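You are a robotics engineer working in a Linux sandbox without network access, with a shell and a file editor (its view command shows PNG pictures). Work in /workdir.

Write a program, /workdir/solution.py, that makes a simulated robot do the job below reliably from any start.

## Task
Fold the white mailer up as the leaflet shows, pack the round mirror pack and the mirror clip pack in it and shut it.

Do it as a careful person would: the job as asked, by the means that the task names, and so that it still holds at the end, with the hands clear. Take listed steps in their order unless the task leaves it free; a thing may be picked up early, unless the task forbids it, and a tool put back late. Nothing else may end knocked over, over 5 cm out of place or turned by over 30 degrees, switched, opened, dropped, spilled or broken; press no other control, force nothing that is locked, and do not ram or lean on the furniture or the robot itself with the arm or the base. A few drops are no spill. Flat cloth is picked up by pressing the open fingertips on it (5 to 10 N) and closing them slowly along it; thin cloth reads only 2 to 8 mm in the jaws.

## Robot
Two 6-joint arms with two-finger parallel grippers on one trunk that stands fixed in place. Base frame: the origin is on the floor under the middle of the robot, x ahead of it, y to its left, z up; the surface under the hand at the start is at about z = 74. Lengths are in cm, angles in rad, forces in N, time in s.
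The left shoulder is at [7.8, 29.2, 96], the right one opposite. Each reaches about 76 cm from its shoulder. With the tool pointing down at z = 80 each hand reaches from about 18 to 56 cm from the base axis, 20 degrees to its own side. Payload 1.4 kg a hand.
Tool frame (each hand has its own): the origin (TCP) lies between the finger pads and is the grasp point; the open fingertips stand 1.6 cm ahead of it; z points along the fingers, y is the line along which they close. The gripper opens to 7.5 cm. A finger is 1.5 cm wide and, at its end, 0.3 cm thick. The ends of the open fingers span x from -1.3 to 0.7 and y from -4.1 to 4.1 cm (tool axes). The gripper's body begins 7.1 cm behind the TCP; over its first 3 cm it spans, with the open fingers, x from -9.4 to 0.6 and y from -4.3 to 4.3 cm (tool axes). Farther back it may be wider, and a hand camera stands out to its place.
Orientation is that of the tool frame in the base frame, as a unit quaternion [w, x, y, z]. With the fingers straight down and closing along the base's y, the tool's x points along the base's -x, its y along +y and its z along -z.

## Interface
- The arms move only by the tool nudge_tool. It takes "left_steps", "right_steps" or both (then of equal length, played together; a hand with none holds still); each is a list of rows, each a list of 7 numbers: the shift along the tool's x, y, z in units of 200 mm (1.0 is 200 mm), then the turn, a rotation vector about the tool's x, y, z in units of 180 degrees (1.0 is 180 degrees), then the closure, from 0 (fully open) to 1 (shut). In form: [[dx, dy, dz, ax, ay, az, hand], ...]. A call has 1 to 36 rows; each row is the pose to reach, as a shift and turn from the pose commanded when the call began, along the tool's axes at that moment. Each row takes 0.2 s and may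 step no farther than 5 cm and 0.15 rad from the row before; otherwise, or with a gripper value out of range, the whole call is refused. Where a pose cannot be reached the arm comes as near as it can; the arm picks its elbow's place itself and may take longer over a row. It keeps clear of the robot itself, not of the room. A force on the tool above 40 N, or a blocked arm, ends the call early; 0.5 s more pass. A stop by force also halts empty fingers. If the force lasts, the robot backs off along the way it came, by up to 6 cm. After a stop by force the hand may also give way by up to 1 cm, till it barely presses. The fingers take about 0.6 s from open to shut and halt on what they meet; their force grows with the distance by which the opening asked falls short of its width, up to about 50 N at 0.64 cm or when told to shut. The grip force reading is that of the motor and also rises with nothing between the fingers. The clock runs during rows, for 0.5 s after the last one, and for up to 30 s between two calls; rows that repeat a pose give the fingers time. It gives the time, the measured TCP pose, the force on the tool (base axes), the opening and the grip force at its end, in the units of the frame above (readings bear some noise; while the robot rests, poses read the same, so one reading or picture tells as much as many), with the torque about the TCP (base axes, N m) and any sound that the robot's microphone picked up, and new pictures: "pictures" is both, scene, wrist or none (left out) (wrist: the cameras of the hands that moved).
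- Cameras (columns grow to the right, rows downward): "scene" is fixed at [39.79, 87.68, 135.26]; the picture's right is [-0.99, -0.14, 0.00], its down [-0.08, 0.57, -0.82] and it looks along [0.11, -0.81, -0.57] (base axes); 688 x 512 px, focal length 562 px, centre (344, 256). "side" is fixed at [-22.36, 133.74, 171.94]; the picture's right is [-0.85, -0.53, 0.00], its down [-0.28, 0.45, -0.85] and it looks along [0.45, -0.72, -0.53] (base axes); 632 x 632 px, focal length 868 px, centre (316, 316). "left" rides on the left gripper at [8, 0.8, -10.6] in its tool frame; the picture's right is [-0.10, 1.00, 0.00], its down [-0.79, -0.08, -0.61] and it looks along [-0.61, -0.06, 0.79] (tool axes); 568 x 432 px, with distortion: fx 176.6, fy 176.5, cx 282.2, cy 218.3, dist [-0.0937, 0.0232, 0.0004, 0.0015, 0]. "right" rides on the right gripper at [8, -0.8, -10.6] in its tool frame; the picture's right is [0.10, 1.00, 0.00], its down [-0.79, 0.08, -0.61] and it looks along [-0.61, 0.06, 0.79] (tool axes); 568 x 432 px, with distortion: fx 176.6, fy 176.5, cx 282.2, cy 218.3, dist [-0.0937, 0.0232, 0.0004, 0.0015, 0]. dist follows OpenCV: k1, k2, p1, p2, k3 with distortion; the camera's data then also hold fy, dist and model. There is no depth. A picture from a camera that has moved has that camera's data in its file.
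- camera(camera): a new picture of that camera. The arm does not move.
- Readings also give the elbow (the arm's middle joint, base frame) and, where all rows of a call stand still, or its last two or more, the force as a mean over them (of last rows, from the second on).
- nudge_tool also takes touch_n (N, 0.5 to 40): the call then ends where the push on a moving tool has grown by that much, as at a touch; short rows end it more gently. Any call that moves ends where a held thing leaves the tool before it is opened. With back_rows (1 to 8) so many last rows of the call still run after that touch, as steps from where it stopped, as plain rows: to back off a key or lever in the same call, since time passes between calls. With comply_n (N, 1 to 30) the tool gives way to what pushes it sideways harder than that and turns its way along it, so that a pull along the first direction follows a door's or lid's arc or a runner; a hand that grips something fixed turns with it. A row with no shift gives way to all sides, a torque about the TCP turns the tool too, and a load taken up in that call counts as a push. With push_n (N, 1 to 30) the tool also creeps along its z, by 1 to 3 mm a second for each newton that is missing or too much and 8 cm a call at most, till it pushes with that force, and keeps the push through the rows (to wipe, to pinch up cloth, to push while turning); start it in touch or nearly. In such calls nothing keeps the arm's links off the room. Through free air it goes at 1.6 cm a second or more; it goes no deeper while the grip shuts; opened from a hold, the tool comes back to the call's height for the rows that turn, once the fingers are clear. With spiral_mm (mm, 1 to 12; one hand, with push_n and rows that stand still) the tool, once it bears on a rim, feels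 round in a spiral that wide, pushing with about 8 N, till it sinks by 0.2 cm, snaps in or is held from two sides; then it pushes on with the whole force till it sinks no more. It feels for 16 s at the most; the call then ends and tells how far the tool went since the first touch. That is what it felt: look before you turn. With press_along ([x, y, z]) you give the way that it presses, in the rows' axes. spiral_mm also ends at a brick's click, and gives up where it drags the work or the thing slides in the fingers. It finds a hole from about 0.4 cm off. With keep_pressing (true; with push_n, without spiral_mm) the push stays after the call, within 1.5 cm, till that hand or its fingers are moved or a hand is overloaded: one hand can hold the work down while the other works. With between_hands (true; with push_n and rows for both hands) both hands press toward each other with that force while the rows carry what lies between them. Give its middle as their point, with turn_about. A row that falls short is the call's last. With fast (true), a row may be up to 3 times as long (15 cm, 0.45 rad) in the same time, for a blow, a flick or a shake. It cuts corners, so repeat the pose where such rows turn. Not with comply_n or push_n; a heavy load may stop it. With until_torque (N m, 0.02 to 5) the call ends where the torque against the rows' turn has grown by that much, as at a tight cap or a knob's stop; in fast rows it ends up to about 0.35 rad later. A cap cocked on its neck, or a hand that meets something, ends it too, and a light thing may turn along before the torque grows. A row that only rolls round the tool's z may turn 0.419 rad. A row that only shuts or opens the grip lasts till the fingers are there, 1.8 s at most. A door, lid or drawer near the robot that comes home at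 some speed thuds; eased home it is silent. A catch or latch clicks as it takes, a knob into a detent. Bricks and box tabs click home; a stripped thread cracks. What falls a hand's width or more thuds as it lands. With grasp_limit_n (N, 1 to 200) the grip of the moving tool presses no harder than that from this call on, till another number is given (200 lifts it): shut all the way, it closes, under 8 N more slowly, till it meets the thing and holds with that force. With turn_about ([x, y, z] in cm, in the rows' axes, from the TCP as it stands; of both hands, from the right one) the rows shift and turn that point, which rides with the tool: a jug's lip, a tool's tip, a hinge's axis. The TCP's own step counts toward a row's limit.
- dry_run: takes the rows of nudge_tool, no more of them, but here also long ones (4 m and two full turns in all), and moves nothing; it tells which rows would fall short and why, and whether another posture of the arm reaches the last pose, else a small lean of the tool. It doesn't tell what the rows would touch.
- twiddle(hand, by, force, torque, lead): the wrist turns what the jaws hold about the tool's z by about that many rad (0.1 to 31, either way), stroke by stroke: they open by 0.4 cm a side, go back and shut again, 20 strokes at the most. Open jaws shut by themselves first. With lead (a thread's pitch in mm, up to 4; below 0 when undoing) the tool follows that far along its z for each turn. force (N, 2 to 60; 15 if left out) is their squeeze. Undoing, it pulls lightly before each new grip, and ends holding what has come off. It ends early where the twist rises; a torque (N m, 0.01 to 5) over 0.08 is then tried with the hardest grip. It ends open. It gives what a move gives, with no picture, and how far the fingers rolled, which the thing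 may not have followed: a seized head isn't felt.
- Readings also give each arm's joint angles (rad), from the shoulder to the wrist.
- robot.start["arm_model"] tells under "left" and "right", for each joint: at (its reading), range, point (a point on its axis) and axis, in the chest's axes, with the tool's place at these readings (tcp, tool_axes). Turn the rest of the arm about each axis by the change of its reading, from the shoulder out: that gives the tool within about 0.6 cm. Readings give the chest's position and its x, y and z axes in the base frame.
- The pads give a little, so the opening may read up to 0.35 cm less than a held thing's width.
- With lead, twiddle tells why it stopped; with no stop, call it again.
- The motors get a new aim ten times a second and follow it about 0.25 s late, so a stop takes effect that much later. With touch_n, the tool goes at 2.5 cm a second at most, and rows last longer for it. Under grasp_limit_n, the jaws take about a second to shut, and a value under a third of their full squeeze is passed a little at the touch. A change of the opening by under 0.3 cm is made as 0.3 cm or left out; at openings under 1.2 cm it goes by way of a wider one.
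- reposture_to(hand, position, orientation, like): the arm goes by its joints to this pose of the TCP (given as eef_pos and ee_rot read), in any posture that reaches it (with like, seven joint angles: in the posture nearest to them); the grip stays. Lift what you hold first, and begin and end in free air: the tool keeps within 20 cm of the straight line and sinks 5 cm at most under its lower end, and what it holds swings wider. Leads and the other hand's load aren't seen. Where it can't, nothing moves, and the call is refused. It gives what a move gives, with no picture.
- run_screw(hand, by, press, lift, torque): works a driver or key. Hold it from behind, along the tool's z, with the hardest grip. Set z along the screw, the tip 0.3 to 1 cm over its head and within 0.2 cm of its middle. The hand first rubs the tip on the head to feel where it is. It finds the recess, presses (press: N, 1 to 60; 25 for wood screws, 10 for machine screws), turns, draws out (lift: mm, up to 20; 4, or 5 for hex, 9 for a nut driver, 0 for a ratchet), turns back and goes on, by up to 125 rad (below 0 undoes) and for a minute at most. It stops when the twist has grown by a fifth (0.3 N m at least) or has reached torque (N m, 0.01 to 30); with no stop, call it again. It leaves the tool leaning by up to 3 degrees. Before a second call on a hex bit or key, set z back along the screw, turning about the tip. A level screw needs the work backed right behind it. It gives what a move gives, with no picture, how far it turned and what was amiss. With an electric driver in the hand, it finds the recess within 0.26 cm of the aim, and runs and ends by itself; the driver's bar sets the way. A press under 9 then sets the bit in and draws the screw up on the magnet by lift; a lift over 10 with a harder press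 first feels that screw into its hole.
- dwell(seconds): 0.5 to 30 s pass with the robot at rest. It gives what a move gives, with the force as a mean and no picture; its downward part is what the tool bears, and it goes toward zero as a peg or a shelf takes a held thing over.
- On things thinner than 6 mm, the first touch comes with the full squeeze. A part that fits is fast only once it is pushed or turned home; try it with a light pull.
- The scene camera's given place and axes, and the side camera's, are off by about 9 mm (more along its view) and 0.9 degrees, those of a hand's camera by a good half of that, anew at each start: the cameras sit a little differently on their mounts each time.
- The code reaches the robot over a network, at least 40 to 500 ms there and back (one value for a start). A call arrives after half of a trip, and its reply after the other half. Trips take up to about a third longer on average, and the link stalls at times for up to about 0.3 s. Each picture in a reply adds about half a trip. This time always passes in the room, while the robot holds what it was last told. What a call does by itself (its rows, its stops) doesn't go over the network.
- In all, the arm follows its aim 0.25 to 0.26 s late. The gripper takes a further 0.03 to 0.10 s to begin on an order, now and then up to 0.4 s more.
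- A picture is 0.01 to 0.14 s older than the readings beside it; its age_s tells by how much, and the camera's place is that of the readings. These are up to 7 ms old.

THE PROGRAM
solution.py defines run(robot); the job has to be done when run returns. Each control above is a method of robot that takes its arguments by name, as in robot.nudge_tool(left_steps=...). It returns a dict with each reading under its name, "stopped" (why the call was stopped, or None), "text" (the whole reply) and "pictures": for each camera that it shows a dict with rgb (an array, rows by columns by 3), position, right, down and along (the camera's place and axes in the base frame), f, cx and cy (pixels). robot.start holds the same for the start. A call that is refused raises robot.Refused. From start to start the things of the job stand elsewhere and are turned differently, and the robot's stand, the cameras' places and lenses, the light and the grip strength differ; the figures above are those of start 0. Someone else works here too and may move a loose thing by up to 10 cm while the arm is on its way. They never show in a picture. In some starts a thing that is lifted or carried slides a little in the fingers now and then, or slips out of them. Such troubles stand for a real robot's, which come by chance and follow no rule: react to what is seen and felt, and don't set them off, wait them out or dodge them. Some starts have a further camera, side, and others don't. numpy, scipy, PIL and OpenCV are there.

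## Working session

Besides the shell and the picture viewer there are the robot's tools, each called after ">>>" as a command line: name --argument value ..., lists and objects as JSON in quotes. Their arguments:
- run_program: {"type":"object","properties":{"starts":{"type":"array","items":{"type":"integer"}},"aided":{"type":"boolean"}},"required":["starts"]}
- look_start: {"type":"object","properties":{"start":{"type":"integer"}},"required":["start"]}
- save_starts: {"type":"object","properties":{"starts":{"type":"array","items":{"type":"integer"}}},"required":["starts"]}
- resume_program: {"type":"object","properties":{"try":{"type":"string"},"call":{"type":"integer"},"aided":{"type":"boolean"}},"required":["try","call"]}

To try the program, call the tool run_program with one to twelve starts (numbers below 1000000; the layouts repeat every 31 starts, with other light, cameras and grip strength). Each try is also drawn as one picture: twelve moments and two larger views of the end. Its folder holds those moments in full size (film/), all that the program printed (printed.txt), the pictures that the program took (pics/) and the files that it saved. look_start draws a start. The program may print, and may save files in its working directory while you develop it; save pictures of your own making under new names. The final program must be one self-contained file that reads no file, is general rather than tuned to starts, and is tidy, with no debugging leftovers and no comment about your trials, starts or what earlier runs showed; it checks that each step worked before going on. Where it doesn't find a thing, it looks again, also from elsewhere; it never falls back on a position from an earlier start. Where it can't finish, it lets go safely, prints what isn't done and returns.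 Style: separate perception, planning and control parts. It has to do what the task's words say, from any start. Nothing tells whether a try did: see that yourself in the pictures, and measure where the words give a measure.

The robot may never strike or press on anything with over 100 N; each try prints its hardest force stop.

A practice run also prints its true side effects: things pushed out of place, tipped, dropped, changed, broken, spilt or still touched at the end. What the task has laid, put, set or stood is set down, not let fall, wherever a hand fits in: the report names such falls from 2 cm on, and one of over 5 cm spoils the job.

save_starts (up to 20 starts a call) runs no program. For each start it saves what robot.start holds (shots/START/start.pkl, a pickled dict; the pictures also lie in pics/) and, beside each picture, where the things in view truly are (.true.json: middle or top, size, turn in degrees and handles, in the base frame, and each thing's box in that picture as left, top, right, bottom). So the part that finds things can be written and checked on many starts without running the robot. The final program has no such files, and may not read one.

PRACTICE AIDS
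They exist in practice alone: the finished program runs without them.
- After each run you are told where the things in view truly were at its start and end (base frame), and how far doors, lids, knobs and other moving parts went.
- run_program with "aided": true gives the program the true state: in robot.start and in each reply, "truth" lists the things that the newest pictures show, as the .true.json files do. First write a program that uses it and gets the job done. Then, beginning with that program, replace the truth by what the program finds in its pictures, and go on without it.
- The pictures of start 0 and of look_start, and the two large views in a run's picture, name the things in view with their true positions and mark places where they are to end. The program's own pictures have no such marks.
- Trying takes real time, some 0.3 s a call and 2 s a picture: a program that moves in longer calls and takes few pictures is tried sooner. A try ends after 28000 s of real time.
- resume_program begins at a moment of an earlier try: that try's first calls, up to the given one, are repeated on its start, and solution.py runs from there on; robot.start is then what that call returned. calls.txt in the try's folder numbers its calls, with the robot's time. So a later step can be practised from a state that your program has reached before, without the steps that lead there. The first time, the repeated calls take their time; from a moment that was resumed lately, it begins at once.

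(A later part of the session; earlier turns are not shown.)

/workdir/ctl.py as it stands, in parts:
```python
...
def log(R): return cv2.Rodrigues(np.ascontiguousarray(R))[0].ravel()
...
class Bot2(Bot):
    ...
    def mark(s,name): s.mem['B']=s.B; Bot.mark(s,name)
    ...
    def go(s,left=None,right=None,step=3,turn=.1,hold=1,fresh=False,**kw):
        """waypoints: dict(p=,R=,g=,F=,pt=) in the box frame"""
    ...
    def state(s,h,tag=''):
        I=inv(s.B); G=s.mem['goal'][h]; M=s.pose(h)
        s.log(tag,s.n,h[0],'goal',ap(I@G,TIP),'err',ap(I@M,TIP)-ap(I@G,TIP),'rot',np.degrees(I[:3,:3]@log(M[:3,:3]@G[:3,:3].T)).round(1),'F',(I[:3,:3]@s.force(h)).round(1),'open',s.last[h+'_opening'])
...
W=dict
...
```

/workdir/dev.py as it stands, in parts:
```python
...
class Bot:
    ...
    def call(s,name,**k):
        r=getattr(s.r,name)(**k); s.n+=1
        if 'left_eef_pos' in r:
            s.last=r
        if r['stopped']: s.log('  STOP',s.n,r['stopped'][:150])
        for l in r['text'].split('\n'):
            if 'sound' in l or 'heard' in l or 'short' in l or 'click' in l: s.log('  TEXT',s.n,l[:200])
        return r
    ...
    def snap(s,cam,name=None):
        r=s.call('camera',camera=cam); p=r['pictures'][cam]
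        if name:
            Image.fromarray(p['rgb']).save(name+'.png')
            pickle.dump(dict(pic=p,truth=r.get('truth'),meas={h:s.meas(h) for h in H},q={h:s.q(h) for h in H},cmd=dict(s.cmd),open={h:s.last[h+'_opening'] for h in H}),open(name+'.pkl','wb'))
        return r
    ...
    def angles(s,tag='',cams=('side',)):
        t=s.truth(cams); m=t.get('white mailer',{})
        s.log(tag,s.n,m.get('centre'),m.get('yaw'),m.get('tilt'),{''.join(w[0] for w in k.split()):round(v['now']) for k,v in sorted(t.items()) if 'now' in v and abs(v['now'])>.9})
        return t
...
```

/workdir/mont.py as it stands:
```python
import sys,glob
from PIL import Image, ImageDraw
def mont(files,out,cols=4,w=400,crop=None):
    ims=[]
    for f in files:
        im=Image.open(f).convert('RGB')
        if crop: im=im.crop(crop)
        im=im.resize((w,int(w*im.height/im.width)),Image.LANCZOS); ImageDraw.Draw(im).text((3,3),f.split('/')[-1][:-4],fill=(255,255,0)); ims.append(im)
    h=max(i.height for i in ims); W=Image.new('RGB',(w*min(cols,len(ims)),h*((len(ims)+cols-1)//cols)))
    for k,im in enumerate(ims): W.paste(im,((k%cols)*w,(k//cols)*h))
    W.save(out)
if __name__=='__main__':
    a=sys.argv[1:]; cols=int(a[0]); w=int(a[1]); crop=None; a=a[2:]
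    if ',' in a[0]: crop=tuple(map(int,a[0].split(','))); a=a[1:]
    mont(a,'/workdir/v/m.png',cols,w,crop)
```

```bash
cd /workdir; sed -n '/calib/,$p' runs/009*/log.txt | cut -c1-170; cd runs/009*; python3 ../../mont.py 4 420 l0.png s*[0-9].png
```

```text
calib 15 0.8758651226968813 [-0.02 -0.    0.13] [ 0.   -0.01 -0.   -0.39  0.07  0.42] [ 0.01  0.01  0.   -0.26  0.25  0.17]
 60 l goal [-6.34  6.43  0.3 ] err [1.35 0.24 0.16] rot [ 0.5 -3.1  0.2] F [5.7 0.1 3.4] open 0.0
 60 r goal [-3.05 -9.22  0.3 ] err [1.02 0.5  0.08] rot [ 1.5 -2.3 -0.1] F [4.8 3.5 2. ] open 0.0
locate [ 3.28  0.56 -9.61  3.51  0.32 -9.67]
 B [40.39  0.44] -9.638531442380867
 67 [40.3, 0.4, 74.2] -100.0 0 {}
MARK m0 call 67
 71 l goal [-9.5 17.8  1. ] err [-0.24  0.01 -0.03] rot [-0.1  0.7  0.3] F [1.1 0.2 2.4] open 0.0
 71 r goal [ 0. -7.  1.] err [-0.46 -0.2  -0.39] rot [-0.5  0.7 -0.2] F [-0.4  0.1  1.9] open 0.0
 73 l goal [-9.5 17.8 -0. ] err [-0.56  0.3  -0.24] rot [0.9 1.5 0.4] F [-0.7 -0.5  6.1] open 0.0
 73 r goal [ 0.  -7.   0.3] err [-0.46 -0.2  -0.07] rot [-0.3  0.7 -0.3] F [1.2 1.7 8.4] open 0.0
 75 l goal [-9.5 17.8 -0. ] err [-0.55 -0.04 -0.19] rot [0.4 1.3 0. ] F [1.4 4.6 5.1] open 0.0
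 75 r goal [ 0.  -7.   0.3] err [-0.44 -0.31 -0.2 ] rot [-0.8  0.5 -0.2] F [ 0.4  0.8 15.6] open 0.0
 78 l goal [-9.5 17.3 -0. ] err [-0.46 -1.34  0.34] rot [-3.3  0.9 -0.7] F [ 3.9  1.6 -1.9] open 0.0
 79 [40.3, 0.4, 74.1] -100.0 0 {}
 81 l goal [-9.5 17.3  0.5] err [-0.15 -1.53  0.56] rot [-3.6  0.2 -0.7] F [-0.4  1.1 -2.6] open 0.0
 82 [40.3, 0.4, 74.1] -100.0 0 {}
 84 l goal [-9.5 17.   1.5] err [-0.2  -1.23  0.39] rot [-3.   0.3 -0.5] F [-0.4  1.1 -3.3] open 0.0
 85 [40.3, 0.4, 74.1] -100.0 0 {}
 88 l goal [-9.5 15.   2.5] err [-0.06 -0.02 -0.09] rot [-0.   0.2  0.1] F [-0.7  1.3 -3.4] open 0.0
 89 [40.3, 0.4, 74.1] -100.0 0 {}
 91 l goal [-9.5 13.   3. ] err [-0.1   0.08 -0.11] rot [0.2 0.5 0.1] F [-0.5  1.1 -3.6] open 0.0
 92 [40.3, 0.4, 74.1] -100.0 0 {}
 94 l goal [-9.5 11.5  3. ] err [-0.07  0.13 -0.15] rot [0.1 0.2 0.2] F [-3.   1.8  1.4] open 0.0
 95 [40.3, 0.4, 74.1] -100.0 0 {}
 98 l goal [-9.5 13.   3. ] err [-0.18  0.16 -0.08] rot [0.3 0.2 0.1] F [ 3.4 -0.2 -2.6] open 0.0
 99 [40.3, 0.4, 74.1] -100.0 0 {}
 101 l goal [-9.5 16.   3. ] err [-0.03  0.12  0.05] rot [0.4 0.1 0. ] F [ 0.2 -0.5 -2.5] open 0.0
 102 [40.3, 0.4, 74.1] -100.0 0 {}
 105 l goal [-9.5 10.   3. ] err [-0.18  0.02 -0.19] rot [0.2 0.1 0. ] F [-3.3  1.9  2.7] open 0.0
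 106 [40.3, 0.4, 74.1] -100.0 0 {}
 108 l goal [-9.5  9.   3. ] err [-0.08  0.05 -0.13] rot [0.2 0.2 0.2] F [-3.2  2.2  1.1] open 0.0
 109 [40.3, 0.4, 74.1] -100.0 0 {}
 112 l goal [-9.5 13.   3. ] err [-0.2   0.1  -0.07] rot [0.  0.3 0.1] F [ 3.4 -1.6 -2.4] open 0.0
 113 [40.3, 0.4, 74.1] -100.0 0 {}
 115 l goal [-9.5 16.   3. ] err [-0.02 -0.    0.01] rot [0.  0.1 0.2] F [-0.2 -1.3 -3.5] open 0.0
 116 [40.3, 0.4, 74.1] -100.0 0 {}
 118 l goal [-9.5  7.   3. ] err [-0.04  0.07 -0.16] rot [0.3 0.4 0.2] F [-5.   2.   1.7] open 0.0
 119 [40.3, 0.4, 74.1] -100.0 0 {}
 122 l goal [-9.5 16.   3. ] err [-0.24 -0.05 -0.1 ] rot [0.  0.3 0.2] F [-4.8 -0.6  0.6] open 0.0
 123 [40.3, 0.4, 74.1] -100.0 0 {}
 126 [40.3, 0.4, 74.1] -100.0 0 {}
```

```bash
cd /workdir; cat > solution.py <<'EOF'
import sys; sys.path.insert(0,'/workdir')
from ctl import *
def run(robot):
    b=Bot2(robot,'/workdir/runs/009_start1/m0.pkl')
    b.go(right=W(p=[0,-7,8],R=ori(30,60,10),g=1),left=W(p=[-9.5,19,8],R=ori(90,-90,10),g=1))
    b.go(right=W(p=[0,-7,1])); b.go(right=W(p=[0,-7,.3],F=[0,0,-12]),step=1)
    for R in (ori(90,-90,10),ori(90,-90,0),ori(0,-90,30)):
        b.go(left=W(p=[-9.8,19,4],R=R)); b.go(left=W(p=[-9.8,19,1])); b.go(left=W(p=[-9.8,19,-.1],F=[0,0,-3]),step=.5); b.state('left')
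        for y in (18,17,16,15,14,13):
            b.go(left=W(p=[-9.8,y,-.1],F=[0,0,-3]),step=.5); b.state('left')
        b.snap('left',f'a{b.n}')
        for z in (.2,.6,1.2,2,3):
            b.go(left=W(p=[-9.8,13,z],F=[0,0,0]),step=.5); b.state('left'); b.angles(cams=('left',))
        b.snap('left',f'a{b.n}')
        if b.mem['truth']['left front ear']['now']>5: break
    b.mark('m1')
EOF
```

```text
(no output)
```

>>> resume_program --try "009_start1" --call 67 --aided true

```text
start 1: the program ran to its end; ended at 100 s after 41 calls; force stops 0; side effects: mailer is still touched; mailer left front ear is still touched; picture: runs/010_start1/film.png
truly, at the start (base frame, cm): white mailer middle [41.9, 0.4, 74.1], turned -102.0 degrees; round mirror pack middle [47.3, 37.3, 75.0], turned 138.0 degrees; white mailer inside top [42.3, 0.3, 74.3], turned -102.0 degrees; mirror clip pack middle [47.7, -33.3, 75.0], turned -54.0 degrees; white mailer right front ear middle [29.4, -10.8, 74.1], turned to -0.0 degrees (shut 90.0, open 0.0); white mailer left front ear middle [35.0, 15.6, 74.1], turned to -0.0 degrees (shut 90.0, open 0.0); white mailer right outer wall middle [38.9, -13.5, 74.1], turned to 0.0 degrees (shut 90.0, open 0.0); white mailer right wall top middle [38.1, -17.1, 74.1], turned to 0.0 degrees (shut 90.0, open 0.0); white mailer left wall top middle [45.6, 17.9, 74.1], turned to 0.0 degrees (shut 90.0, open 0.0); white mailer left outer wall middle [44.8, 14.3, 74.1], turned to 0.0 degrees (shut 90.0, open 0.0); white mailer right inner wall middle [37.4, -20.7, 74.1], turned to 0.0 degrees (shut 90.0, open 0.0); white mailer left inner wall middle [46.3, 21.4, 74.1], turned to 0.0 degrees (shut 90.0, open 0.0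); white mailer front wall middle [32.1, 2.4, 74.1], turned to 0.0 degrees (shut 90.0, open 0.0); white mailer right back ear middle [48.7, -14.9, 74.1], turned to 0.0 degrees (shut 90.0, open 0.0); white mailer left back ear middle [54.3, 11.5, 74.1], turned to 0.0 degrees (shut 90.0, open 0.0); white mailer back wall middle [51.7, -1.7, 74.1], turned to -0.0 degrees (shut 90.0, open 0.0)
truly, at the end (base frame, cm): white mailer middle [39.6, 0.0, 74.1], turned -96.0 degrees; round mirror pack middle [47.3, 37.3, 75.0], turned 138.0 degrees; white mailer inside top [40.0, -0.1, 74.3], turned -96.0 degrees; mirror clip pack middle [47.7, -33.3, 75.0], turned -54.0 degrees; white mailer left front ear middle [31.1, 14.0, 75.5], turned to 25.8 degrees (shut 90.0, open 0.0); white mailer right outer wall middle [38.3, -14.2, 74.1], turned to 0.0 degrees (shut 90.0, open 0.0); white mailer left wall top middle [41.3, 17.8, 74.2], turned to 0.0 degrees (shut 90.0, open 0.0); white mailer left outer wall middle [41.0, 14.1, 74.2], turned to 0.0 degrees (shut 90.0, open 0.0); white mailer left inner wall middle [41.7, 21.4, 74.2], turned to 0.0 degrees (shut 90.0, open 0.0); white mailer right wall top middle [37.9, -17.8, 74.2], turned to -0.0 degrees (shut 90.0, open 0.0); white mailer right front ear middle [28.5, -12.5, 74.2], turned to 0.1 degrees (shut 90.0, open 0.0); white mailer right back ear middle [48.1, -14.4, 74.2], turned to 0.1 degrees (shut 90.0, open 0.0); white mailer front wall middle [29.7, 0.9, 74.2], turned to 0.2 degrees (shut 90.0, open 0.0); white mailer back wall middle [49.6, -1.0, 74.1], turned to 0.0 degrees (shut 90.0, open 0.0); white mailer right inner wall middle [37.6, -21.5, 74.2], turned to -0.0 degrees (shut 90.0, open 0.0); white mailer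 left back ear middle [50.7, 12.4, 74.2], turned to 0.0 degrees (shut 90.0, open 0.0)
truly, parts that move: white mailer right front ear turns from 90 (shut) to 0 (open) degrees: -0 at the start, -0 to 0.1 on the way, 0.1 at the end; white mailer left front ear turns from 90 (shut) to 0 (open) degrees: -0 at the start, -0 to 25.8 on the way, 25.8 at the end; white mailer right outer wall turns from 90 (shut) to 0 (open) degrees: 0 at the start, 0 to 0 on the way, 0 at the end; white mailer right wall top turns from 90 (shut) to 0 (open) degrees: 0 at the start, 0 to 0 on the way, -0 at the end; white mailer left wall top turns from 90 (shut) to 0 (open) degrees: 0 at the start, 0 to 0 on the way, 0 at the end; white mailer left outer wall turns from 90 (shut) to 0 (open) degrees: 0 at the start, 0 to 0.1 on the way, 0 at the end; white mailer right inner wall turns from 90 (shut) to 0 (open) degrees: 0 at the start, 0 to 0 on the way, -0 at the end; white mailer left inner wall turns from 90 (shut) to 0 (open) degrees: 0 at the start, 0 to 0 on the way, 0 at the end
```

```bash
cd /workdir; cd runs/010*; grep -v '{}' log.txt | cut -c1-170; python3 ../../mont.py 3 500 a*[0-9].png
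```

```text
 79 l goal [-9.8 19.  -0.1] err [-0.67  0.26 -0.16] rot [0.6 1.3 0.5] F [ 0.2 -1.3  7.4] open 0.0
 81 l goal [-9.8 18.  -0.1] err [-0.63  0.98 -0.09] rot [1.8 1.3 0.3] F [2.2 4.8 3.3] open 0.0
 83 l goal [-9.8 17.  -0.1] err [-0.63  1.91 -0.11] rot [4.2 1.3 0.8] F [1.3 6.7 7. ] open 0.0
 85 l goal [-9.8 16.  -0.1] err [-0.59  2.83 -0.11] rot [6.3 1.3 1.1] F [0.1 8.9 7.8] open 0.0
 87 l goal [-9.8 15.  -0.1] err [-0.57  3.76 -0.13] rot [8.6 1.4 1.6] F [ 1.2 13.1 10.4] open 0.0
 89 l goal [-9.8 14.  -0.1] err [-0.19  2.75 -0.14] rot [7.4 0.2 0.5] F [-0.4  6.3  6.6] open 0.0
 91 l goal [-9.8 13.  -0.1] err [ 0.16  3.32 -0.18] rot [ 7.4 -0.1  1.5] F [-5.9 11.1 14.8] open 0.0
 94 l goal [-9.8 13.   0.2] err [ 0.03  3.19 -0.34] rot [7.4 0.5 1.9] F [-0.3 10.1  1.5] open 0.0
 97 l goal [-9.8 13.   0.6] err [-0.19  3.06 -0.72] rot [7.4 0.8 1.7] F [-0.   6.7 -3. ] open 0.0
 100 l goal [-9.8 13.   1.2] err [-0.29  2.99 -0.85] rot [7.4 0.9 1.6] F [ 0.6  7.8 -3.7] open 0.0
 101 [39.6, 0.0, 74.1] -96.0 0 {'lfe': 5}
 103 l goal [-9.8 13.   2. ] err [-0.32  2.87 -0.92] rot [7.  0.9 1.4] F [-1.   6.6 -2.9] open 0.0
 104 [39.6, 0.0, 74.1] -96.0 0 {'lfe': 12}
 106 l goal [-9.8 13.   3. ] err [-0.26  2.43 -0.64] rot [5.9 1.  1.4] F [-0.5  5.8 -1.9] open 0.0
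 107 [39.6, 0.0, 74.1] -96.0 0 {'lfe': 26}
MARK m1 call 108
```

```bash
cd /workdir; cat > solution.py <<'EOF'
import sys; sys.path.insert(0,'/workdir')
from ctl import *
def run(robot):
    b=Bot2(robot,'/workdir/runs/010_start1/m1.pkl'); b.B=T(Rz(-6),[39.6,0,74])
    def mv(y,z=3.5,wait=0):
        b.go(left=W(p=[-9.8,y,z]),step=.7); b.state('left'); b.angles(cams=('left',))
        if wait: b.call('dwell',seconds=wait); b.angles('waited',cams=('left',))
    mv(14.5,3); mv(18,3); mv(18,1.2); mv(15,1.2); mv(13.5); mv(18); mv(11.5); b.snap('left','a1'); mv(18,wait=10); mv(11.5,wait=10); mv(18); mv(9.5); mv(18); mv(7.5,3.5); b.snap('left','a2'); mv(18); mv(9,3.5); mv(6.5,2.5); mv(9,3.5); mv(18,wait=20); b.snap('left','a3')
    b.mark('m1')
EOF
```

```text
(no output)
```

>>> resume_program --try "010_start1" --call 108 --aided true

```text
start 1: the program ran to its end; ended at 192 s after 63 calls; force stops 0; side effects: mailer is still touched; picture: runs/011_start1/film.png
truly, at the start (base frame, cm): white mailer middle [41.9, 0.4, 74.1], turned -102.0 degrees; round mirror pack middle [47.3, 37.3, 75.0], turned 138.0 degrees; white mailer inside top [42.3, 0.3, 74.3], turned -102.0 degrees; mirror clip pack middle [47.7, -33.3, 75.0], turned -54.0 degrees; white mailer right front ear middle [29.4, -10.8, 74.1], turned to -0.0 degrees (shut 90.0, open 0.0); white mailer left front ear middle [35.0, 15.6, 74.1], turned to -0.0 degrees (shut 90.0, open 0.0); white mailer right outer wall middle [38.9, -13.5, 74.1], turned to 0.0 degrees (shut 90.0, open 0.0); white mailer right wall top middle [38.1, -17.1, 74.1], turned to 0.0 degrees (shut 90.0, open 0.0); white mailer left wall top middle [45.6, 17.9, 74.1], turned to 0.0 degrees (shut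 90.0, open 0.0); white mailer left outer wall middle [44.8, 14.3, 74.1], turned to 0.0 degrees (shut 90.0, open 0.0); white mailer right inner wall middle [37.4, -20.7, 74.1], turned to 0.0 degrees (shut 90.0, open 0.0); white mailer left inner wall middle [46.3, 21.4, 74.1], turned to 0.0 degrees (shut 90.0, open 0.0); white mailer front wall middle [32.1, 2.4, 74.1], turned to 0.0 degrees (shut 90.0, open 0.0); white mailer right back ear middle [48.7, -14.9, 74.1], turned to 0.0 degrees (shut 90.0, open 0.0); white mailer left back ear middle [54.3, 11.5, 74.1], turned to 0.0 degrees (shut 90.0, open 0.0); white mailer back wall middle [51.7, -1.7, 74.1], turned to -0.0 degrees (shut 90.0, open 0.0)
truly, at the end (base frame, cm): white mailer middle [39.6, 0.0, 74.1], turned -95.0 degrees; round mirror pack middle [47.3, 37.3, 75.0], turned 138.0 degrees; white mailer inside top [40.0, -0.1, 74.3], turned -95.0 degrees; mirror clip pack middle [47.7, -33.3, 75.0], turned -54.0 degrees; white mailer right outer wall middle [38.3, -14.2, 74.2], turned to 0.0 degrees (shut 90.0, open 0.0); white mailer left front ear middle [31.0, 14.3, 74.6], turned to 8.2 degrees (shut 90.0, open 0.0); white mailer right wall top middle [37.9, -17.8, 74.2], turned to -0.0 degrees (shut 90.0, open 0.0); white mailer left wall top middle [41.2, 17.8, 74.2], turned to 0.0 degrees (shut 90.0, open 0.0); white mailer right front ear middle [28.5, -12.6, 74.2], turned to 0.1 degrees (shut 90.0, open 0.0); white mailer left inner wall middle [41.6, 21.4, 74.2], turned to -0.0 degrees (shut 90.0, open 0.0); white mailer left outer wall middle [40.9, 14.1, 74.1], turned to -0.0 degrees (shut 90.0, open 0.0); white mailer right back ear middle [48.2, -14.4, 74.2], turned to 0.1 degrees (shut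 90.0, open 0.0); white mailer front wall middle [29.6, 0.9, 74.1], turned to 0.0 degrees (shut 90.0, open 0.0); white mailer back wall middle [49.5, -1.0, 74.1], turned to 0.0 degrees (shut 90.0, open 0.0); white mailer right inner wall middle [37.6, -21.5, 74.2], turned to -0.0 degrees (shut 90.0, open 0.0); white mailer left back ear middle [50.6, 12.5, 74.2], turned to -0.0 degrees (shut 90.0, open 0.0)
truly, parts that move: white mailer right front ear turns from 90 (shut) to 0 (open) degrees: -0 at the start, -0 to 0.1 on the way, 0.1 at the end; white mailer left front ear turns from 90 (shut) to 0 (open) degrees: -0 at the start, -0 to 30.3 on the way, 8.2 at the end; white mailer right outer wall turns from 90 (shut) to 0 (open) degrees: 0 at the start, 0 to 0 on the way, 0 at the end; white mailer right wall top turns from 90 (shut) to 0 (open) degrees: 0 at the start, 0 to 0 on the way, -0 at the end; white mailer left wall top turns from 90 (shut) to 0 (open) degrees: 0 at the start, 0 to 0 on the way, 0 at the end; white mailer left outer wall turns from 90 (shut) to 0 (open) degrees: 0 at the start, 0 to 0.1 on the way, -0 at the end; white mailer right inner wall turns from 90 (shut) to 0 (open) degrees: 0 at the start, 0 to 0 on the way, -0 at the end; white mailer left inner wall turns from 90 (shut) to 0 (open) degrees: 0 at the start, 0 to 0 on the way, -0 at the end
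```

```bash
cd /workdir; cd runs/011*; head -22 log.txt | cut -c1-170; python3 ../../mont.py 3 500 ../010*/a*[0-9].png a1.png
```

```text
 110 l goal [-9.8 14.5  3. ] err [ 1.25  1.9  -0.31] rot [ 4.3 -2.3  1.6] F [ 4.2  3.1 -0.9] open 0.0
 111 [39.6, 0.0, 74.1] -95.0 0 {'lfe': 30}
 113 l goal [-9.8 18.   3. ] err [-0.21  0.14 -0.14] rot [ 0.3 -0.1  0.1] F [ 3.5 -1.3 -1.9] open 0.0
 114 [39.6, 0.0, 74.1] -95.0 0 {'lfe': 10}
 116 l goal [-9.8 18.   1.2] err [-0.18  0.11 -0.18] rot [ 0.1  0.3 -0.1] F [-0.6 -0.9  2.7] open 0.0
 117 [39.6, 0.0, 74.1] -95.0 0 {'lfe': 10}
 119 l goal [-9.8 15.   1.2] err [-0.14  0.   -0.16] rot [-0.1  0.2  0.2] F [-3.9  2.3  1.1] open 0.0
 120 [39.6, 0.0, 74.1] -95.0 0 {'lfe': 8}
 122 l goal [-9.8 13.5  3.5] err [ 0.05 -0.06  0.02] rot [-0.2 -0.1  0.1] F [-0.3  1.6 -3.8] open 0.0
 123 [39.6, 0.0, 74.1] -95.0 0 {'lfe': 8}
 125 l goal [-9.8 18.   3.5] err [-0.22  0.02 -0.07] rot [ 0.2  0.1 -0.1] F [ 3.6 -1.1 -2.3] open 0.0
 126 [39.6, 0.0, 74.1] -95.0 0 {'lfe': 8}
 128 l goal [-9.8 11.5  3.5] err [-0.01  0.1  -0.19] rot [-0.   0.1  0. ] F [-2.7  1.3  0.8] open 0.0
 129 [39.6, 0.0, 74.1] -95.0 0 {'lfe': 8}
 132 l goal [-9.8 18.   3.5] err [-0.16  0.12 -0.12] rot [ 0.3  0.1 -0. ] F [ 4.6 -1.2 -2.8] open 0.0
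 133 [39.6, 0.0, 74.1] -95.0 0 {'lfe': 8}
waited 135 [39.6, 0.0, 74.1] -95.0 0 {'lfe': 8}
 137 l goal [-9.8 11.5  3.5] err [-0.13  0.08 -0.12] rot [-0.1  0.2  0.2] F [-3.5  1.9  0.7] open 0.0
 138 [39.6, 0.0, 74.1] -95.0 0 {'lfe': 8}
waited 140 [39.6, 0.0, 74.1] -95.0 0 {'lfe': 8}
 142 l goal [-9.8 18.   3.5] err [-0.2   0.07 -0.09] rot [0.1 0.1 0.1] F [ 4.  -1.4 -1.7] open 0.0
 143 [39.6, 0.0, 74.1] -95.0 0 {'lfe': 8}
```

View /workdir/v/m.png

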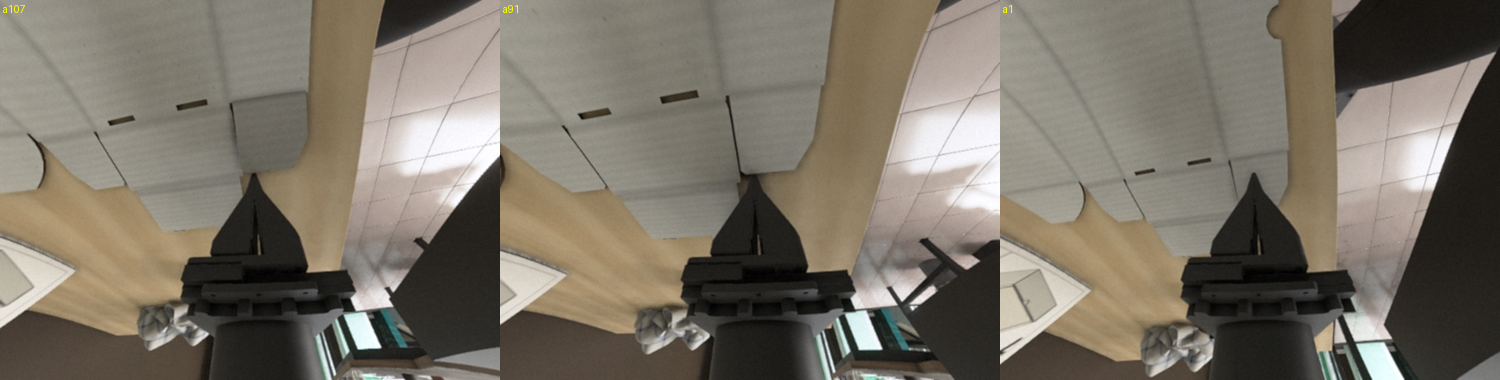

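```bash
cd /workdir; cat > solution.py <<'EOF'
import sys; sys.path.insert(0,'/workdir')
from ctl import *
def run(robot):
    b=Bot2(robot,'/workdir/runs/010_start1/m1.pkl'); b.B=T(Rz(-6),[39.6,0,74])
    def mv(y,z=3.5,wait=0,F=0):
        b.go(left=W(p=[-9.8,y,z],F=[0,-F,0]),step=.7); b.state('left'); b.angles(cams=('left',))
        if wait: b.call('dwell',seconds=wait); b.angles('waited',cams=('left',))
    for a in (35,45,55,62):
        mv(10.5+.7+6.15*np.cos(np.radians(a)),6.15*np.sin(np.radians(a))-.5,F=3.5)
    mv(12.5,4); b.snap('left','a0'); mv(16,4); mv(11.2,4); b.snap('left','a1'); mv(16,4,wait=10); mv(11.2,4,wait=10); mv(16,4); mv(9.5,4); mv(16,4); mv(7.5,3.5); b.snap('left','a2'); mv(16,4); mv(9,3.5); mv(6.5,2.5); mv(9,3.5); mv(16,wait=20); b.snap('left','a3')
    b.mark('m1')
EOF
cat > lg.sh <<'EOF'
#!/bin/bash
d=$(ls -d /workdir/runs/* | tail -1); cat $d/log.txt | cut -c1-${1:-190}
EOF
chmod +x lg.sh
```

```text
(no output)
```

>>> resume_program --try "010_start1" --call 108 --aided true

```text
start 1: the program ran to its end; ended at 185 s after 64 calls; force stops 0; side effects: mailer is still touched; picture: runs/012_start1/film.png
truly, at the start (base frame, cm): white mailer middle [41.9, 0.4, 74.1], turned -102.0 degrees; round mirror pack middle [47.3, 37.3, 75.0], turned 138.0 degrees; white mailer inside top [42.3, 0.3, 74.3], turned -102.0 degrees; mirror clip pack middle [47.7, -33.3, 75.0], turned -54.0 degrees; white mailer right front ear middle [29.4, -10.8, 74.1], turned to -0.0 degrees (shut 90.0, open 0.0); white mailer left front ear middle [35.0, 15.6, 74.1], turned to -0.0 degrees (shut 90.0, open 0.0); white mailer right outer wall middle [38.9, -13.5, 74.1], turned to 0.0 degrees (shut 90.0, open 0.0); white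 mailer right wall top middle [38.1, -17.1, 74.1], turned to 0.0 degrees (shut 90.0, open 0.0); white mailer left wall top middle [45.6, 17.9, 74.1], turned to 0.0 degrees (shut 90.0, open 0.0); white mailer left outer wall middle [44.8, 14.3, 74.1], turned to 0.0 degrees (shut 90.0, open 0.0); white mailer right inner wall middle [37.4, -20.7, 74.1], turned to 0.0 degrees (shut 90.0, open 0.0); white mailer left inner wall middle [46.3, 21.4, 74.1], turned to 0.0 degrees (shut 90.0, open 0.0); white mailer front wall middle [32.1, 2.4, 74.1], turned to 0.0 degrees (shut 90.0, open 0.0); white mailer right back ear middle [48.7, -14.9, 74.1], turned to 0.0 degrees (shut 90.0, open 0.0); white mailer left back ear middle [54.3, 11.5, 74.1], turned to 0.0 degrees (shut 90.0, open 0.0); white mailer back wall middle [51.7, -1.7, 74.1], turned to -0.0 degrees (shut 90.0, open 0.0)
truly, at the end (base frame, cm): white mailer middle [39.6, 0.0, 74.1], turned -95.0 degrees; round mirror pack middle [47.3, 37.3, 75.0], turned 138.0 degrees; white mailer inside top [40.0, -0.1, 74.3], turned -95.0 degrees; mirror clip pack middle [47.7, -33.3, 75.0], turned -54.0 degrees; white mailer left front ear middle [31.0, 13.9, 75.7], turned to 31.0 degrees (shut 90.0, open 0.0); white mailer right outer wall middle [38.3, -14.2, 74.2], turned to 0.0 degrees (shut 90.0, open 0.0); white mailer right wall top middle [37.9, -17.8, 74.2], turned to -0.0 degrees (shut 90.0, open 0.0); white mailer right front ear middle [28.5, -12.5, 74.2], turned to 0.1 degrees (shut 90.0, open 0.0); white mailer left wall top middle [41.3, 17.8, 74.2], turned to 0.0 degrees (shut 90.0, open 0.0); white mailer left outer wall middle [40.9, 14.1, 74.1], turned to -0.0 degrees (shut 90.0, open 0.0); white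 mailer right back ear middle [48.1, -14.4, 74.2], turned to 0.1 degrees (shut 90.0, open 0.0); white mailer left inner wall middle [41.6, 21.4, 74.2], turned to -0.0 degrees (shut 90.0, open 0.0); white mailer front wall middle [29.7, 0.9, 74.1], turned to 0.0 degrees (shut 90.0, open 0.0); white mailer back wall middle [49.6, -1.0, 74.1], turned to 0.0 degrees (shut 90.0, open 0.0); white mailer right inner wall middle [37.6, -21.5, 74.2], turned to -0.0 degrees (shut 90.0, open 0.0); white mailer left back ear middle [50.7, 12.5, 74.2], turned to -0.0 degrees (shut 90.0, open 0.0)
truly, parts that move: white mailer right front ear turns from 90 (shut) to 0 (open) degrees: -0 at the start, -0 to 0.1 on the way, 0.1 at the end; white mailer left front ear turns from 90 (shut) to 0 (open) degrees: -0 at the start, -0 to 72.3 on the way, 31 at the end; white mailer right outer wall turns from 90 (shut) to 0 (open) degrees: 0 at the start, 0 to 0 on the way, 0 at the end; white mailer right wall top turns from 90 (shut) to 0 (open) degrees: 0 at the start, 0 to 0 on the way, -0 at the end; white mailer left wall top turns from 90 (shut) to 0 (open) degrees: 0 at the start, 0 to 0 on the way, 0 at the end; white mailer left outer wall turns from 90 (shut) to 0 (open) degrees: 0 at the start, 0 to 0 on the way, -0 at the end; white mailer right inner wall turns from 90 (shut) to 0 (open) degrees: 0 at the start, 0 to 0 on the way, -0 at the end; white mailer left inner wall turns from 90 (shut) to 0 (open) degrees: 0 at the start, 0 to 0 on the way, -0 at the end
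```

```bash
cd /workdir; ./lg.sh | sed 's/rot.*F/F/; s/open.*//' | paste -s | sed 's/\t [0-9]* l goal/\n/g; s/\t/ /g'; python3 mont.py 4 400 runs/012*/a?.png
```

```text
 110 l goal [-9.8  16.24  3.03] err [ 0.91 -0.27  0.3 ] F [ 3.3  1.2 -0.7]   111 [39.6, 0.0, 74.1] -95.0 0 {'lfe': 38}
 [-9.8  15.55  3.85] err [ 0.9  -0.62  0.49] F [ 0.   2.7 -1.8]   114 [39.6, 0.0, 74.1] -95.0 0 {'lfe': 52}
 [-9.8  14.73  4.54] err [ 0.74 -0.9   0.55] F [ 1.   2.1 -3.1]   117 [39.6, 0.0, 74.1] -95.0 0 {'lfe': 64}
 [-9.8  14.09  4.93] err [ 0.64 -1.05  0.5 ] F [ 0.1  1.5 -2.8]   120 [39.6, 0.0, 74.1] -95.0 0 {'lfe': 72}
 [-9.8 12.5  4. ] err [-0.23  0.3  -0.23] F [-0.   1.4  2.9]   123 [39.6, 0.0, 74.1] -95.0 0 {'lfe': 72}
 [-9.8 16.   4. ] err [-0.14  0.08 -0.12] F [ 3.4 -1.5 -1.8]   127 [39.6, 0.0, 74.1] -95.0 0 {'lfe': 38}
 [-9.8 11.2  4. ] err [-0.04  0.04 -0.18] F [-3.2  2.5  1.2]   130 [39.6, 0.0, 74.1] -95.0 0 {'lfe': 37}
 [-9.8 16.   4. ] err [-0.13  0.16 -0.08] F [ 3.3 -2.  -3.2]   134 [39.6, 0.0, 74.1] -95.0 0 {'lfe': 37} waited 136 [39.6, 0.0, 74.1] -95.0 0 {'lfe': 37}
 [-9.8 11.2  4. ] err [-0.06  0.11 -0.07] F [-2.9  2.   1.5]   139 [39.6, 0.0, 74.1] -95.0 0 {'lfe': 37} waited 141 [39.6, 0.0, 74.1] -95.0 0 {'lfe': 37}
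 [-9.8 16.   4. ] err [-0.19  0.05 -0.15] F [ 5.1 -1.8 -2.4]   144 [39.6, 0.0, 74.1] -95.0 0 {'lfe': 37}
 [-9.8  9.5  4. ] err [-0.14  0.11 -0.11] F [-2.6  1.9  0.6]   147 [39.6, 0.0, 74.1] -95.0 0 {'lfe': 37}
 [-9.8 16.   4. ] err [-0.1   0.07 -0.12] F [ 3.8 -2.4 -1.3]   150 [39.6, 0.0, 74.1] -95.0 0 {'lfe': 37}
 [-9.8  7.5  3.5] err [-0.02  0.17 -0.04] F [-3.6  1.9  0.7]   153 [39.6, 0.0, 74.1] -95.0 0 {'lfe': 37}
 [-9.8 16.   4. ] err [-0.14  0.07 -0.06] F [ 3.6 -2.3 -1.7]   157 [39.6, 0.0, 74.1] -95.0 0 {'lfe': 36}
 [-9.8  9.   3.5] err [-0.06  0.12 -0.15] F [-4.7  2.5  1.2]   160 [39.6, 0.0, 74.1] -95.0 0 {'lfe': 36}
 [-9.8  6.5  2.5] err [-0.1   0.18 -0.04] F [-4.1  3.   2.3]   163 [39.6, 0.0, 74.1] -95.0 0 {'lfe': 36}
 [-9.8  9.   3.5] err [-0.09  0.1  -0.05] F [ 3.8 -1.3 -1.8]   166 [39.6, 0.0, 74.1] -95.0 0 {'lfe': 36}
 [-9.8 16.   3.5] err [-0.15  0.06 -0.16] F [ 3.  -1.9 -1.9]   169 [39.6, 0.0, 74.1] -95.0 0 {'lfe': 31} waited 171 [39.6, 0.0, 74.1] -95.0 0 {'lfe': 31} MARK m1 call 172
```

View /workdir/v/m.png

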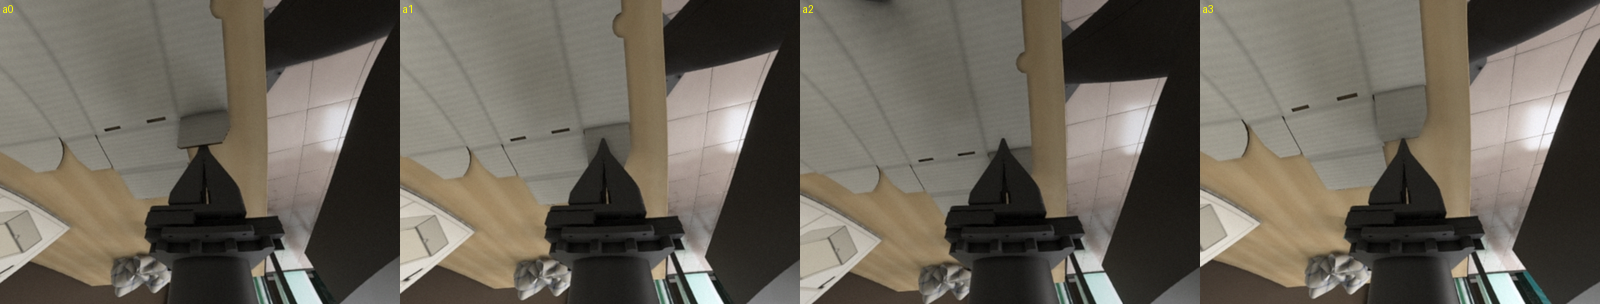

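```bash
cd /workdir; cat > solution.py <<'EOF'
import sys; sys.path.insert(0,'/workdir')
from ctl import *
def run(robot):
    b=Bot2(robot,'/workdir/runs/010_start1/m1.pkl'); b.B=T(Rz(-6),[39.6,0,74])
    def mv(y,z=3.5,wait=0,F=0,look=True):
        b.go(left=W(p=[-9.8,y,z],F=[0,-F,0]),step=.7)
        if look: b.state('left'); b.angles(cams=('left',))
        if wait: b.call('dwell',seconds=wait); b.angles('waited',cams=('left',))
    for a in (35,45,55): mv(10.5+.7+6.15*np.cos(np.radians(a)),6.15*np.sin(np.radians(a))-.5,F=3.5,look=False)
    mv(13,3); mv(16,3); mv(11.2,3); mv(16,3,wait=10); mv(11.2,3,wait=20); mv(16,3); mv(11.2,3); mv(16,3);mv(11.2,3); mv(16,3)
    mv(9.5,3); mv(16,3); mv(8,3); b.snap('left','a2'); mv(16,3); mv(9,3,look=False); mv(6.8,2.5); mv(9,3,look=False); mv(16,3); mv(9,3,look=False); mv(6.5,1.2); mv(9,3,look=False); mv(16,3,wait=20); b.snap('left','a3')
    b.mark('m1')
EOF
```

```text
(no output)
```

>>> resume_program --try "010_start1" --call 108 --aided true

```text
start 1: the program ran to its end; ended at 211 s after 76 calls; force stops 0; side effects: mailer is still touched; picture: runs/013_start1/film.png
truly, at the start (base frame, cm): white mailer middle [41.9, 0.4, 74.1], turned -102.0 degrees; round mirror pack middle [47.3, 37.3, 75.0], turned 138.0 degrees; white mailer inside top [42.3, 0.3, 74.3], turned -102.0 degrees; mirror clip pack middle [47.7, -33.3, 75.0], turned -54.0 degrees; white mailer right front ear middle [29.4, -10.8, 74.1], turned to -0.0 degrees (shut 90.0, open 0.0); white mailer left front ear middle [35.0, 15.6, 74.1], turned to -0.0 degrees (shut 90.0, open 0.0); white mailer right outer wall middle [38.9, -13.5, 74.1], turned to 0.0 degrees (shut 90.0, open 0.0); white mailer right wall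 top middle [38.1, -17.1, 74.1], turned to 0.0 degrees (shut 90.0, open 0.0); white mailer left wall top middle [45.6, 17.9, 74.1], turned to 0.0 degrees (shut 90.0, open 0.0); white mailer left outer wall middle [44.8, 14.3, 74.1], turned to 0.0 degrees (shut 90.0, open 0.0); white mailer right inner wall middle [37.4, -20.7, 74.1], turned to 0.0 degrees (shut 90.0, open 0.0); white mailer left inner wall middle [46.3, 21.4, 74.1], turned to 0.0 degrees (shut 90.0, open 0.0); white mailer front wall middle [32.1, 2.4, 74.1], turned to 0.0 degrees (shut 90.0, open 0.0); white mailer right back ear middle [48.7, -14.9, 74.1], turned to 0.0 degrees (shut 90.0, open 0.0); white mailer left back ear middle [54.3, 11.5, 74.1], turned to 0.0 degrees (shut 90.0, open 0.0); white mailer back wall middle [51.7, -1.7, 74.1], turned to -0.0 degrees (shut 90.0, open 0.0)
truly, at the end (base frame, cm): white mailer middle [38.9, -1.4, 74.1], turned -88.0 degrees; round mirror pack middle [47.3, 37.3, 75.0], turned 138.0 degrees; white mailer inside top [39.3, -1.4, 74.3], turned -88.0 degrees; mirror clip pack middle [47.7, -33.3, 75.0], turned -54.0 degrees; white mailer right outer wall middle [39.3, -15.6, 74.2], turned to 0.0 degrees (shut 90.0, open 0.0); white mailer left front ear middle [28.6, 11.4, 75.5], turned to 26.5 degrees (shut 90.0, open 0.0); white mailer left wall top middle [38.4, 16.4, 74.2], turned to -0.0 degrees (shut 90.0, open 0.0); white mailer left inner wall middle [38.3, 20.1, 74.2], turned to -0.0 degrees (shut 90.0, open 0.0); white mailer left outer wall middle [38.5, 12.8, 74.2], turned to 0.1 degrees (shut 90.0, open 0.0); white mailer right wall top middle [39.4, -19.3, 74.2], turned to -0.0 degrees (shut 90.0, open 0.0); white mailer right front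 ear middle [29.4, -15.2, 74.2], turned to 0.1 degrees (shut 90.0, open 0.0); white mailer front wall middle [28.9, -1.7, 74.1], turned to 0.0 degrees (shut 90.0, open 0.0); white mailer right back ear middle [49.1, -14.6, 74.2], turned to 0.2 degrees (shut 90.0, open 0.0); white mailer back wall middle [48.9, -1.2, 74.1], turned to 0.0 degrees (shut 90.0, open 0.0); white mailer right inner wall middle [39.5, -22.9, 74.2], turned to -0.0 degrees (shut 90.0, open 0.0); white mailer left back ear middle [48.4, 12.3, 74.2], turned to 0.0 degrees (shut 90.0, open 0.0)
truly, parts that move: white mailer right front ear turns from 90 (shut) to 0 (open) degrees: -0 at the start, -0 to 0.1 on the way, 0.1 at the end; white mailer left front ear turns from 90 (shut) to 0 (open) degrees: -0 at the start, -0 to 65.4 on the way, 26.5 at the end; white mailer right outer wall turns from 90 (shut) to 0 (open) degrees: 0 at the start, 0 to 0.1 on the way, 0 at the end; white mailer right wall top turns from 90 (shut) to 0 (open) degrees: 0 at the start, 0 to 0 on the way, -0 at the end; white mailer left wall top turns from 90 (shut) to 0 (open) degrees: 0 at the start, 0 to 0 on the way, -0 at the end; white mailer left outer wall turns from 90 (shut) to 0 (open) degrees: 0 at the start, 0 to 0.2 on the way, 0.1 at the end; white mailer right inner wall turns from 90 (shut) to 0 (open) degrees: 0 at the start, 0 to 0 on the way, -0 at the end; white mailer left inner wall turns from 90 (shut) to 0 (open) degrees: 0 at the start, 0 to 0 on the way, -0 at the end
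```

```bash
cd /workdir; ./lg.sh | sed 's/rot.*F/F/; s/open.*//; s/[0-9]* \[39[^{]*//' | paste -s | sed 's/\t [0-9]* l goal/\n/g; s/\t/ /g'
```

```text
 116 l goal [-9.8 13.   3. ] err [-0.23  0.33 -0.22] F [0.8 1.1 3.8]   {'lfe': 65}
 [-9.8 16.   3. ] err [-0.15  0.13 -0.16] F [ 3.  -0.8 -2.3]   {'lfe': 38}
 [-9.8 11.2  3. ] err [-0.5   4.13 -0.78] F [-4.  13.6  7.9]   {'lfe': 32}
 [-9.8 16.   3. ] err [-0.51  0.11  0.01] F [ 2.  -1.3 -1.7]   {'lfe': 33} waited {'lfe': 33}
 [-9.8 11.2  3. ] err [-0.81  4.17 -1.05] F [-5.4 14.1  5.2]   {'lfe': 23} waited {'lfe': 23}
 [-9.8 16.   3. ] err [-0.6   0.13 -0.06] F [ 4.6 -1.5 -2.6]   {'lfe': 33}
 [-9.8 11.2  3. ] err [-0.23  3.84 -0.93] F [-4.  12.8  6.8]   {'lfe': 26}
 [-9.8 16.   3. ] err [-0.38  0.11 -0.14] F [ 1.2 -2.4 -2.4]   {'lfe': 33}
 [-9.8 11.2  3. ] err [-0.26  3.8  -0.92] F [-4.3 12.8  6.3]   {'lfe': 27}
 [-9.8 16.   3. ] err [-0.12  0.06 -0.01] F [ 2.4 -2.1 -2.3]   {'lfe': 33}
 [-9.8  9.5  3. ] err [-1.25  4.53 -1.36] F [-4.5 12.6  5.2]   151 [38.9, -1.5, 74.1] -89.0 0 {'lfe': 22}
 [-9.8 16.   3. ] err [-0.53  0.13 -0.11] F [ 3.3 -1.3 -1.8]   154 [38.9, -1.5, 74.1] -89.0 0 {'lfe': 33}
 [-9.8  8.   3. ] err [ 0.13  0.41 -0.35] F [-2.6  2.5  1.2]   157 [38.9, -1.5, 74.1] -88.0 0 {'lfe': 32}
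 [-9.8 16.   3. ] err [-0.19  0.07 -0.17] F [ 3.9 -1.4 -2.7]   161 [38.9, -1.5, 74.1] -88.0 0 {'lfe': 27}
 [-9.8  6.8  2.5] err [-0.03  0.17 -0.22] F [-3.9  3.3  1.1]   166 [38.9, -1.5, 74.1] -88.0 0 {'lfe': 27}
 [-9.8 16.   3. ] err [-0.17  0.05 -0.1 ] F [ 3.7 -1.4 -3.2]   171 [38.9, -1.5, 74.1] -88.0 0 {'lfe': 27}
 [-9.8  6.5  1.2] err [-0.11  0.13 -0.2 ] F [-3.7  3.   2. ]   176 [38.9, -1.5, 74.1] -88.0 0 {'lfe': 26}
 [-9.8 16.   3. ] err [-0.15 -0.02 -0.11] F [ 3.6 -1.4 -3.3]   181 [38.9, -1.5, 74.1] -88.0 0 {'lfe': 26} waited 183 [38.9, -1.4, 74.1] -88.0 0 {'lfe': 26} MARK m1 call 184
```

```bash
cd /workdir; cat > solution.py <<'EOF'
import sys; sys.path.insert(0,'/workdir')
from ctl import *
def run(robot):
    b=Bot2(robot,'/workdir/runs/010_start1/m1.pkl'); b.B=T(Rz(-6),[39.6,0,74])
    def mv(y,z=3.5,wait=0,F=0,look=True):
        b.go(left=W(p=[-9.8,y,z],F=[0,-F,0]),step=.7)
        if look: b.state('left'); b.angles(cams=('left',))
        if wait: b.call('dwell',seconds=wait); b.angles('waited',cams=('left',))
    for a in (35,45,55): mv(10.5+.7+6.15*np.cos(np.radians(a)),6.15*np.sin(np.radians(a))-.5,F=3.5,look=False)
    mv(13,3,look=False); mv(11.0,3); mv(16,3,wait=10); mv(13,4,look=False); mv(11.0,3,wait=20); mv(16,3);mv(13,4,look=False); mv(11.0,3); mv(16,3);mv(13,4,look=False);
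    mv(9.5,3); mv(16,3); mv(8,3); b.snap('left','a2'); mv(16,3); mv(9,3,look=False); mv(6.8,2.5); mv(9,3,look=False); mv(16,3); mv(9,3,look=False); mv(6.5,1.2); mv(9,3,look=False); mv(16,3,wait=20); b.snap('left','a3')
    b.mark('m1')
EOF
```

```text
(no output)
```

>>> resume_program --try "010_start1" --call 108 --aided true

```text
start 1: the program ran to its end; ended at 208 s after 72 calls; force stops 0; side effects: mailer is still touched; picture: runs/014_start1/film.png
truly, at the start (base frame, cm): white mailer middle [41.9, 0.4, 74.1], turned -102.0 degrees; round mirror pack middle [47.3, 37.3, 75.0], turned 138.0 degrees; white mailer inside top [42.3, 0.3, 74.3], turned -102.0 degrees; mirror clip pack middle [47.7, -33.3, 75.0], turned -54.0 degrees; white mailer right front ear middle [29.4, -10.8, 74.1], turned to -0.0 degrees (shut 90.0, open 0.0); white mailer left front ear middle [35.0, 15.6, 74.1], turned to -0.0 degrees (shut 90.0, open 0.0); white mailer right outer wall middle [38.9, -13.5, 74.1], turned to 0.0 degrees (shut 90.0, open 0.0); white mailer right wall top middle [38.1, -17.1, 74.1], turned to 0.0 degrees (shut 90.0, open 0.0); white mailer left wall top middle [45.6, 17.9, 74.1], turned to 0.0 degrees (shut 90.0, open 0.0); white mailer left outer wall middle [44.8, 14.3, 74.1], turned to 0.0 degrees (shut 90.0, open 0.0); white mailer right inner wall middle [37.4, -20.7, 74.1], turned to 0.0 degrees (shut 90.0, open 0.0); white mailer left inner wall middle [46.3, 21.4, 74.1], turned to 0.0 degrees (shut 90.0, open 0.0); white mailer front wall middle [32.1, 2.4, 74.1], turned to 0.0 degrees (shut 90.0, open 0.0); white mailer right back ear middle [48.7, -14.9, 74.1], turned to 0.0 degrees (shut 90.0, open 0.0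); white mailer left back ear middle [54.3, 11.5, 74.1], turned to 0.0 degrees (shut 90.0, open 0.0); white mailer back wall middle [51.7, -1.7, 74.1], turned to -0.0 degrees (shut 90.0, open 0.0)
truly, at the end (base frame, cm): white mailer middle [39.6, 0.0, 74.1], turned -95.0 degrees; round mirror pack middle [47.3, 37.3, 75.0], turned 138.0 degrees; white mailer inside top [40.0, -0.1, 74.3], turned -95.0 degrees; mirror clip pack middle [47.7, -33.3, 75.0], turned -54.0 degrees; white mailer left front ear middle [30.8, 11.4, 77.2], turned to 88.4 degrees (shut 90.0, open 0.0); white mailer right outer wall middle [38.3, -14.2, 74.2], turned to 0.0 degrees (shut 90.0, open 0.0); white mailer right wall top middle [37.9, -17.8, 74.2], turned to -0.0 degrees (shut 90.0, open 0.0); white mailer left wall top middle [41.3, 17.8, 74.2], turned to 0.0 degrees (shut 90.0, open 0.0); white mailer right front ear middle [28.5, -12.5, 74.2], turned to 0.1 degrees (shut 90.0, open 0.0); white mailer left outer wall middle [41.0, 14.1, 74.1], turned to -0.0 degrees (shut 90.0, open 0.0); white mailer right back ear middle [48.1, -14.4, 74.2], turned to 0.1 degrees (shut 90.0, open 0.0); white mailer left inner wall middle [41.7, 21.4, 74.2], turned to -0.0 degrees (shut 90.0, open 0.0); white mailer front wall middle [29.7, 0.9, 74.1], turned to 0.0 degrees (shut 90.0, open 0.0); white mailer back wall middle [49.6, -1.0, 74.1], turned to 0.0 degrees (shut 90.0, open 0.0); white mailer right inner wall middle [37.6, -21.5, 74.2], turned to -0.0 degrees (shut 90.0, open 0.0); white mailer left back ear middle [50.7, 12.5, 74.2], turned to -0.0 degrees (shut 90.0, open 0.0)
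truly, parts that move: white mailer right front ear turns from 90 (shut) to 0 (open) degrees: -0 at the start, -0 to 0.1 on the way, 0.1 at the end; white mailer left front ear turns from 90 (shut) to 0 (open) degrees: -0 at the start, -0 to 167.8 on the way, 88.4 at the end; white mailer right outer wall turns from 90 (shut) to 0 (open) degrees: 0 at the start, 0 to 0 on the way, 0 at the end; white mailer right wall top turns from 90 (shut) to 0 (open) degrees: 0 at the start, 0 to 0 on the way, -0 at the end; white mailer left wall top turns from 90 (shut) to 0 (open) degrees: 0 at the start, 0 to 0 on the way, 0 at the end; white mailer left outer wall turns from 90 (shut) to 0 (open) degrees: 0 at the start, 0 to 0 on the way, -0 at the end; white mailer right inner wall turns from 90 (shut) to 0 (open) degrees: 0 at the start, 0 to 0 on the way, -0 at the end; white mailer left inner wall turns from 90 (shut) to 0 (open) degrees: 0 at the start, 0 to 0 on the way, -0 at the end
```

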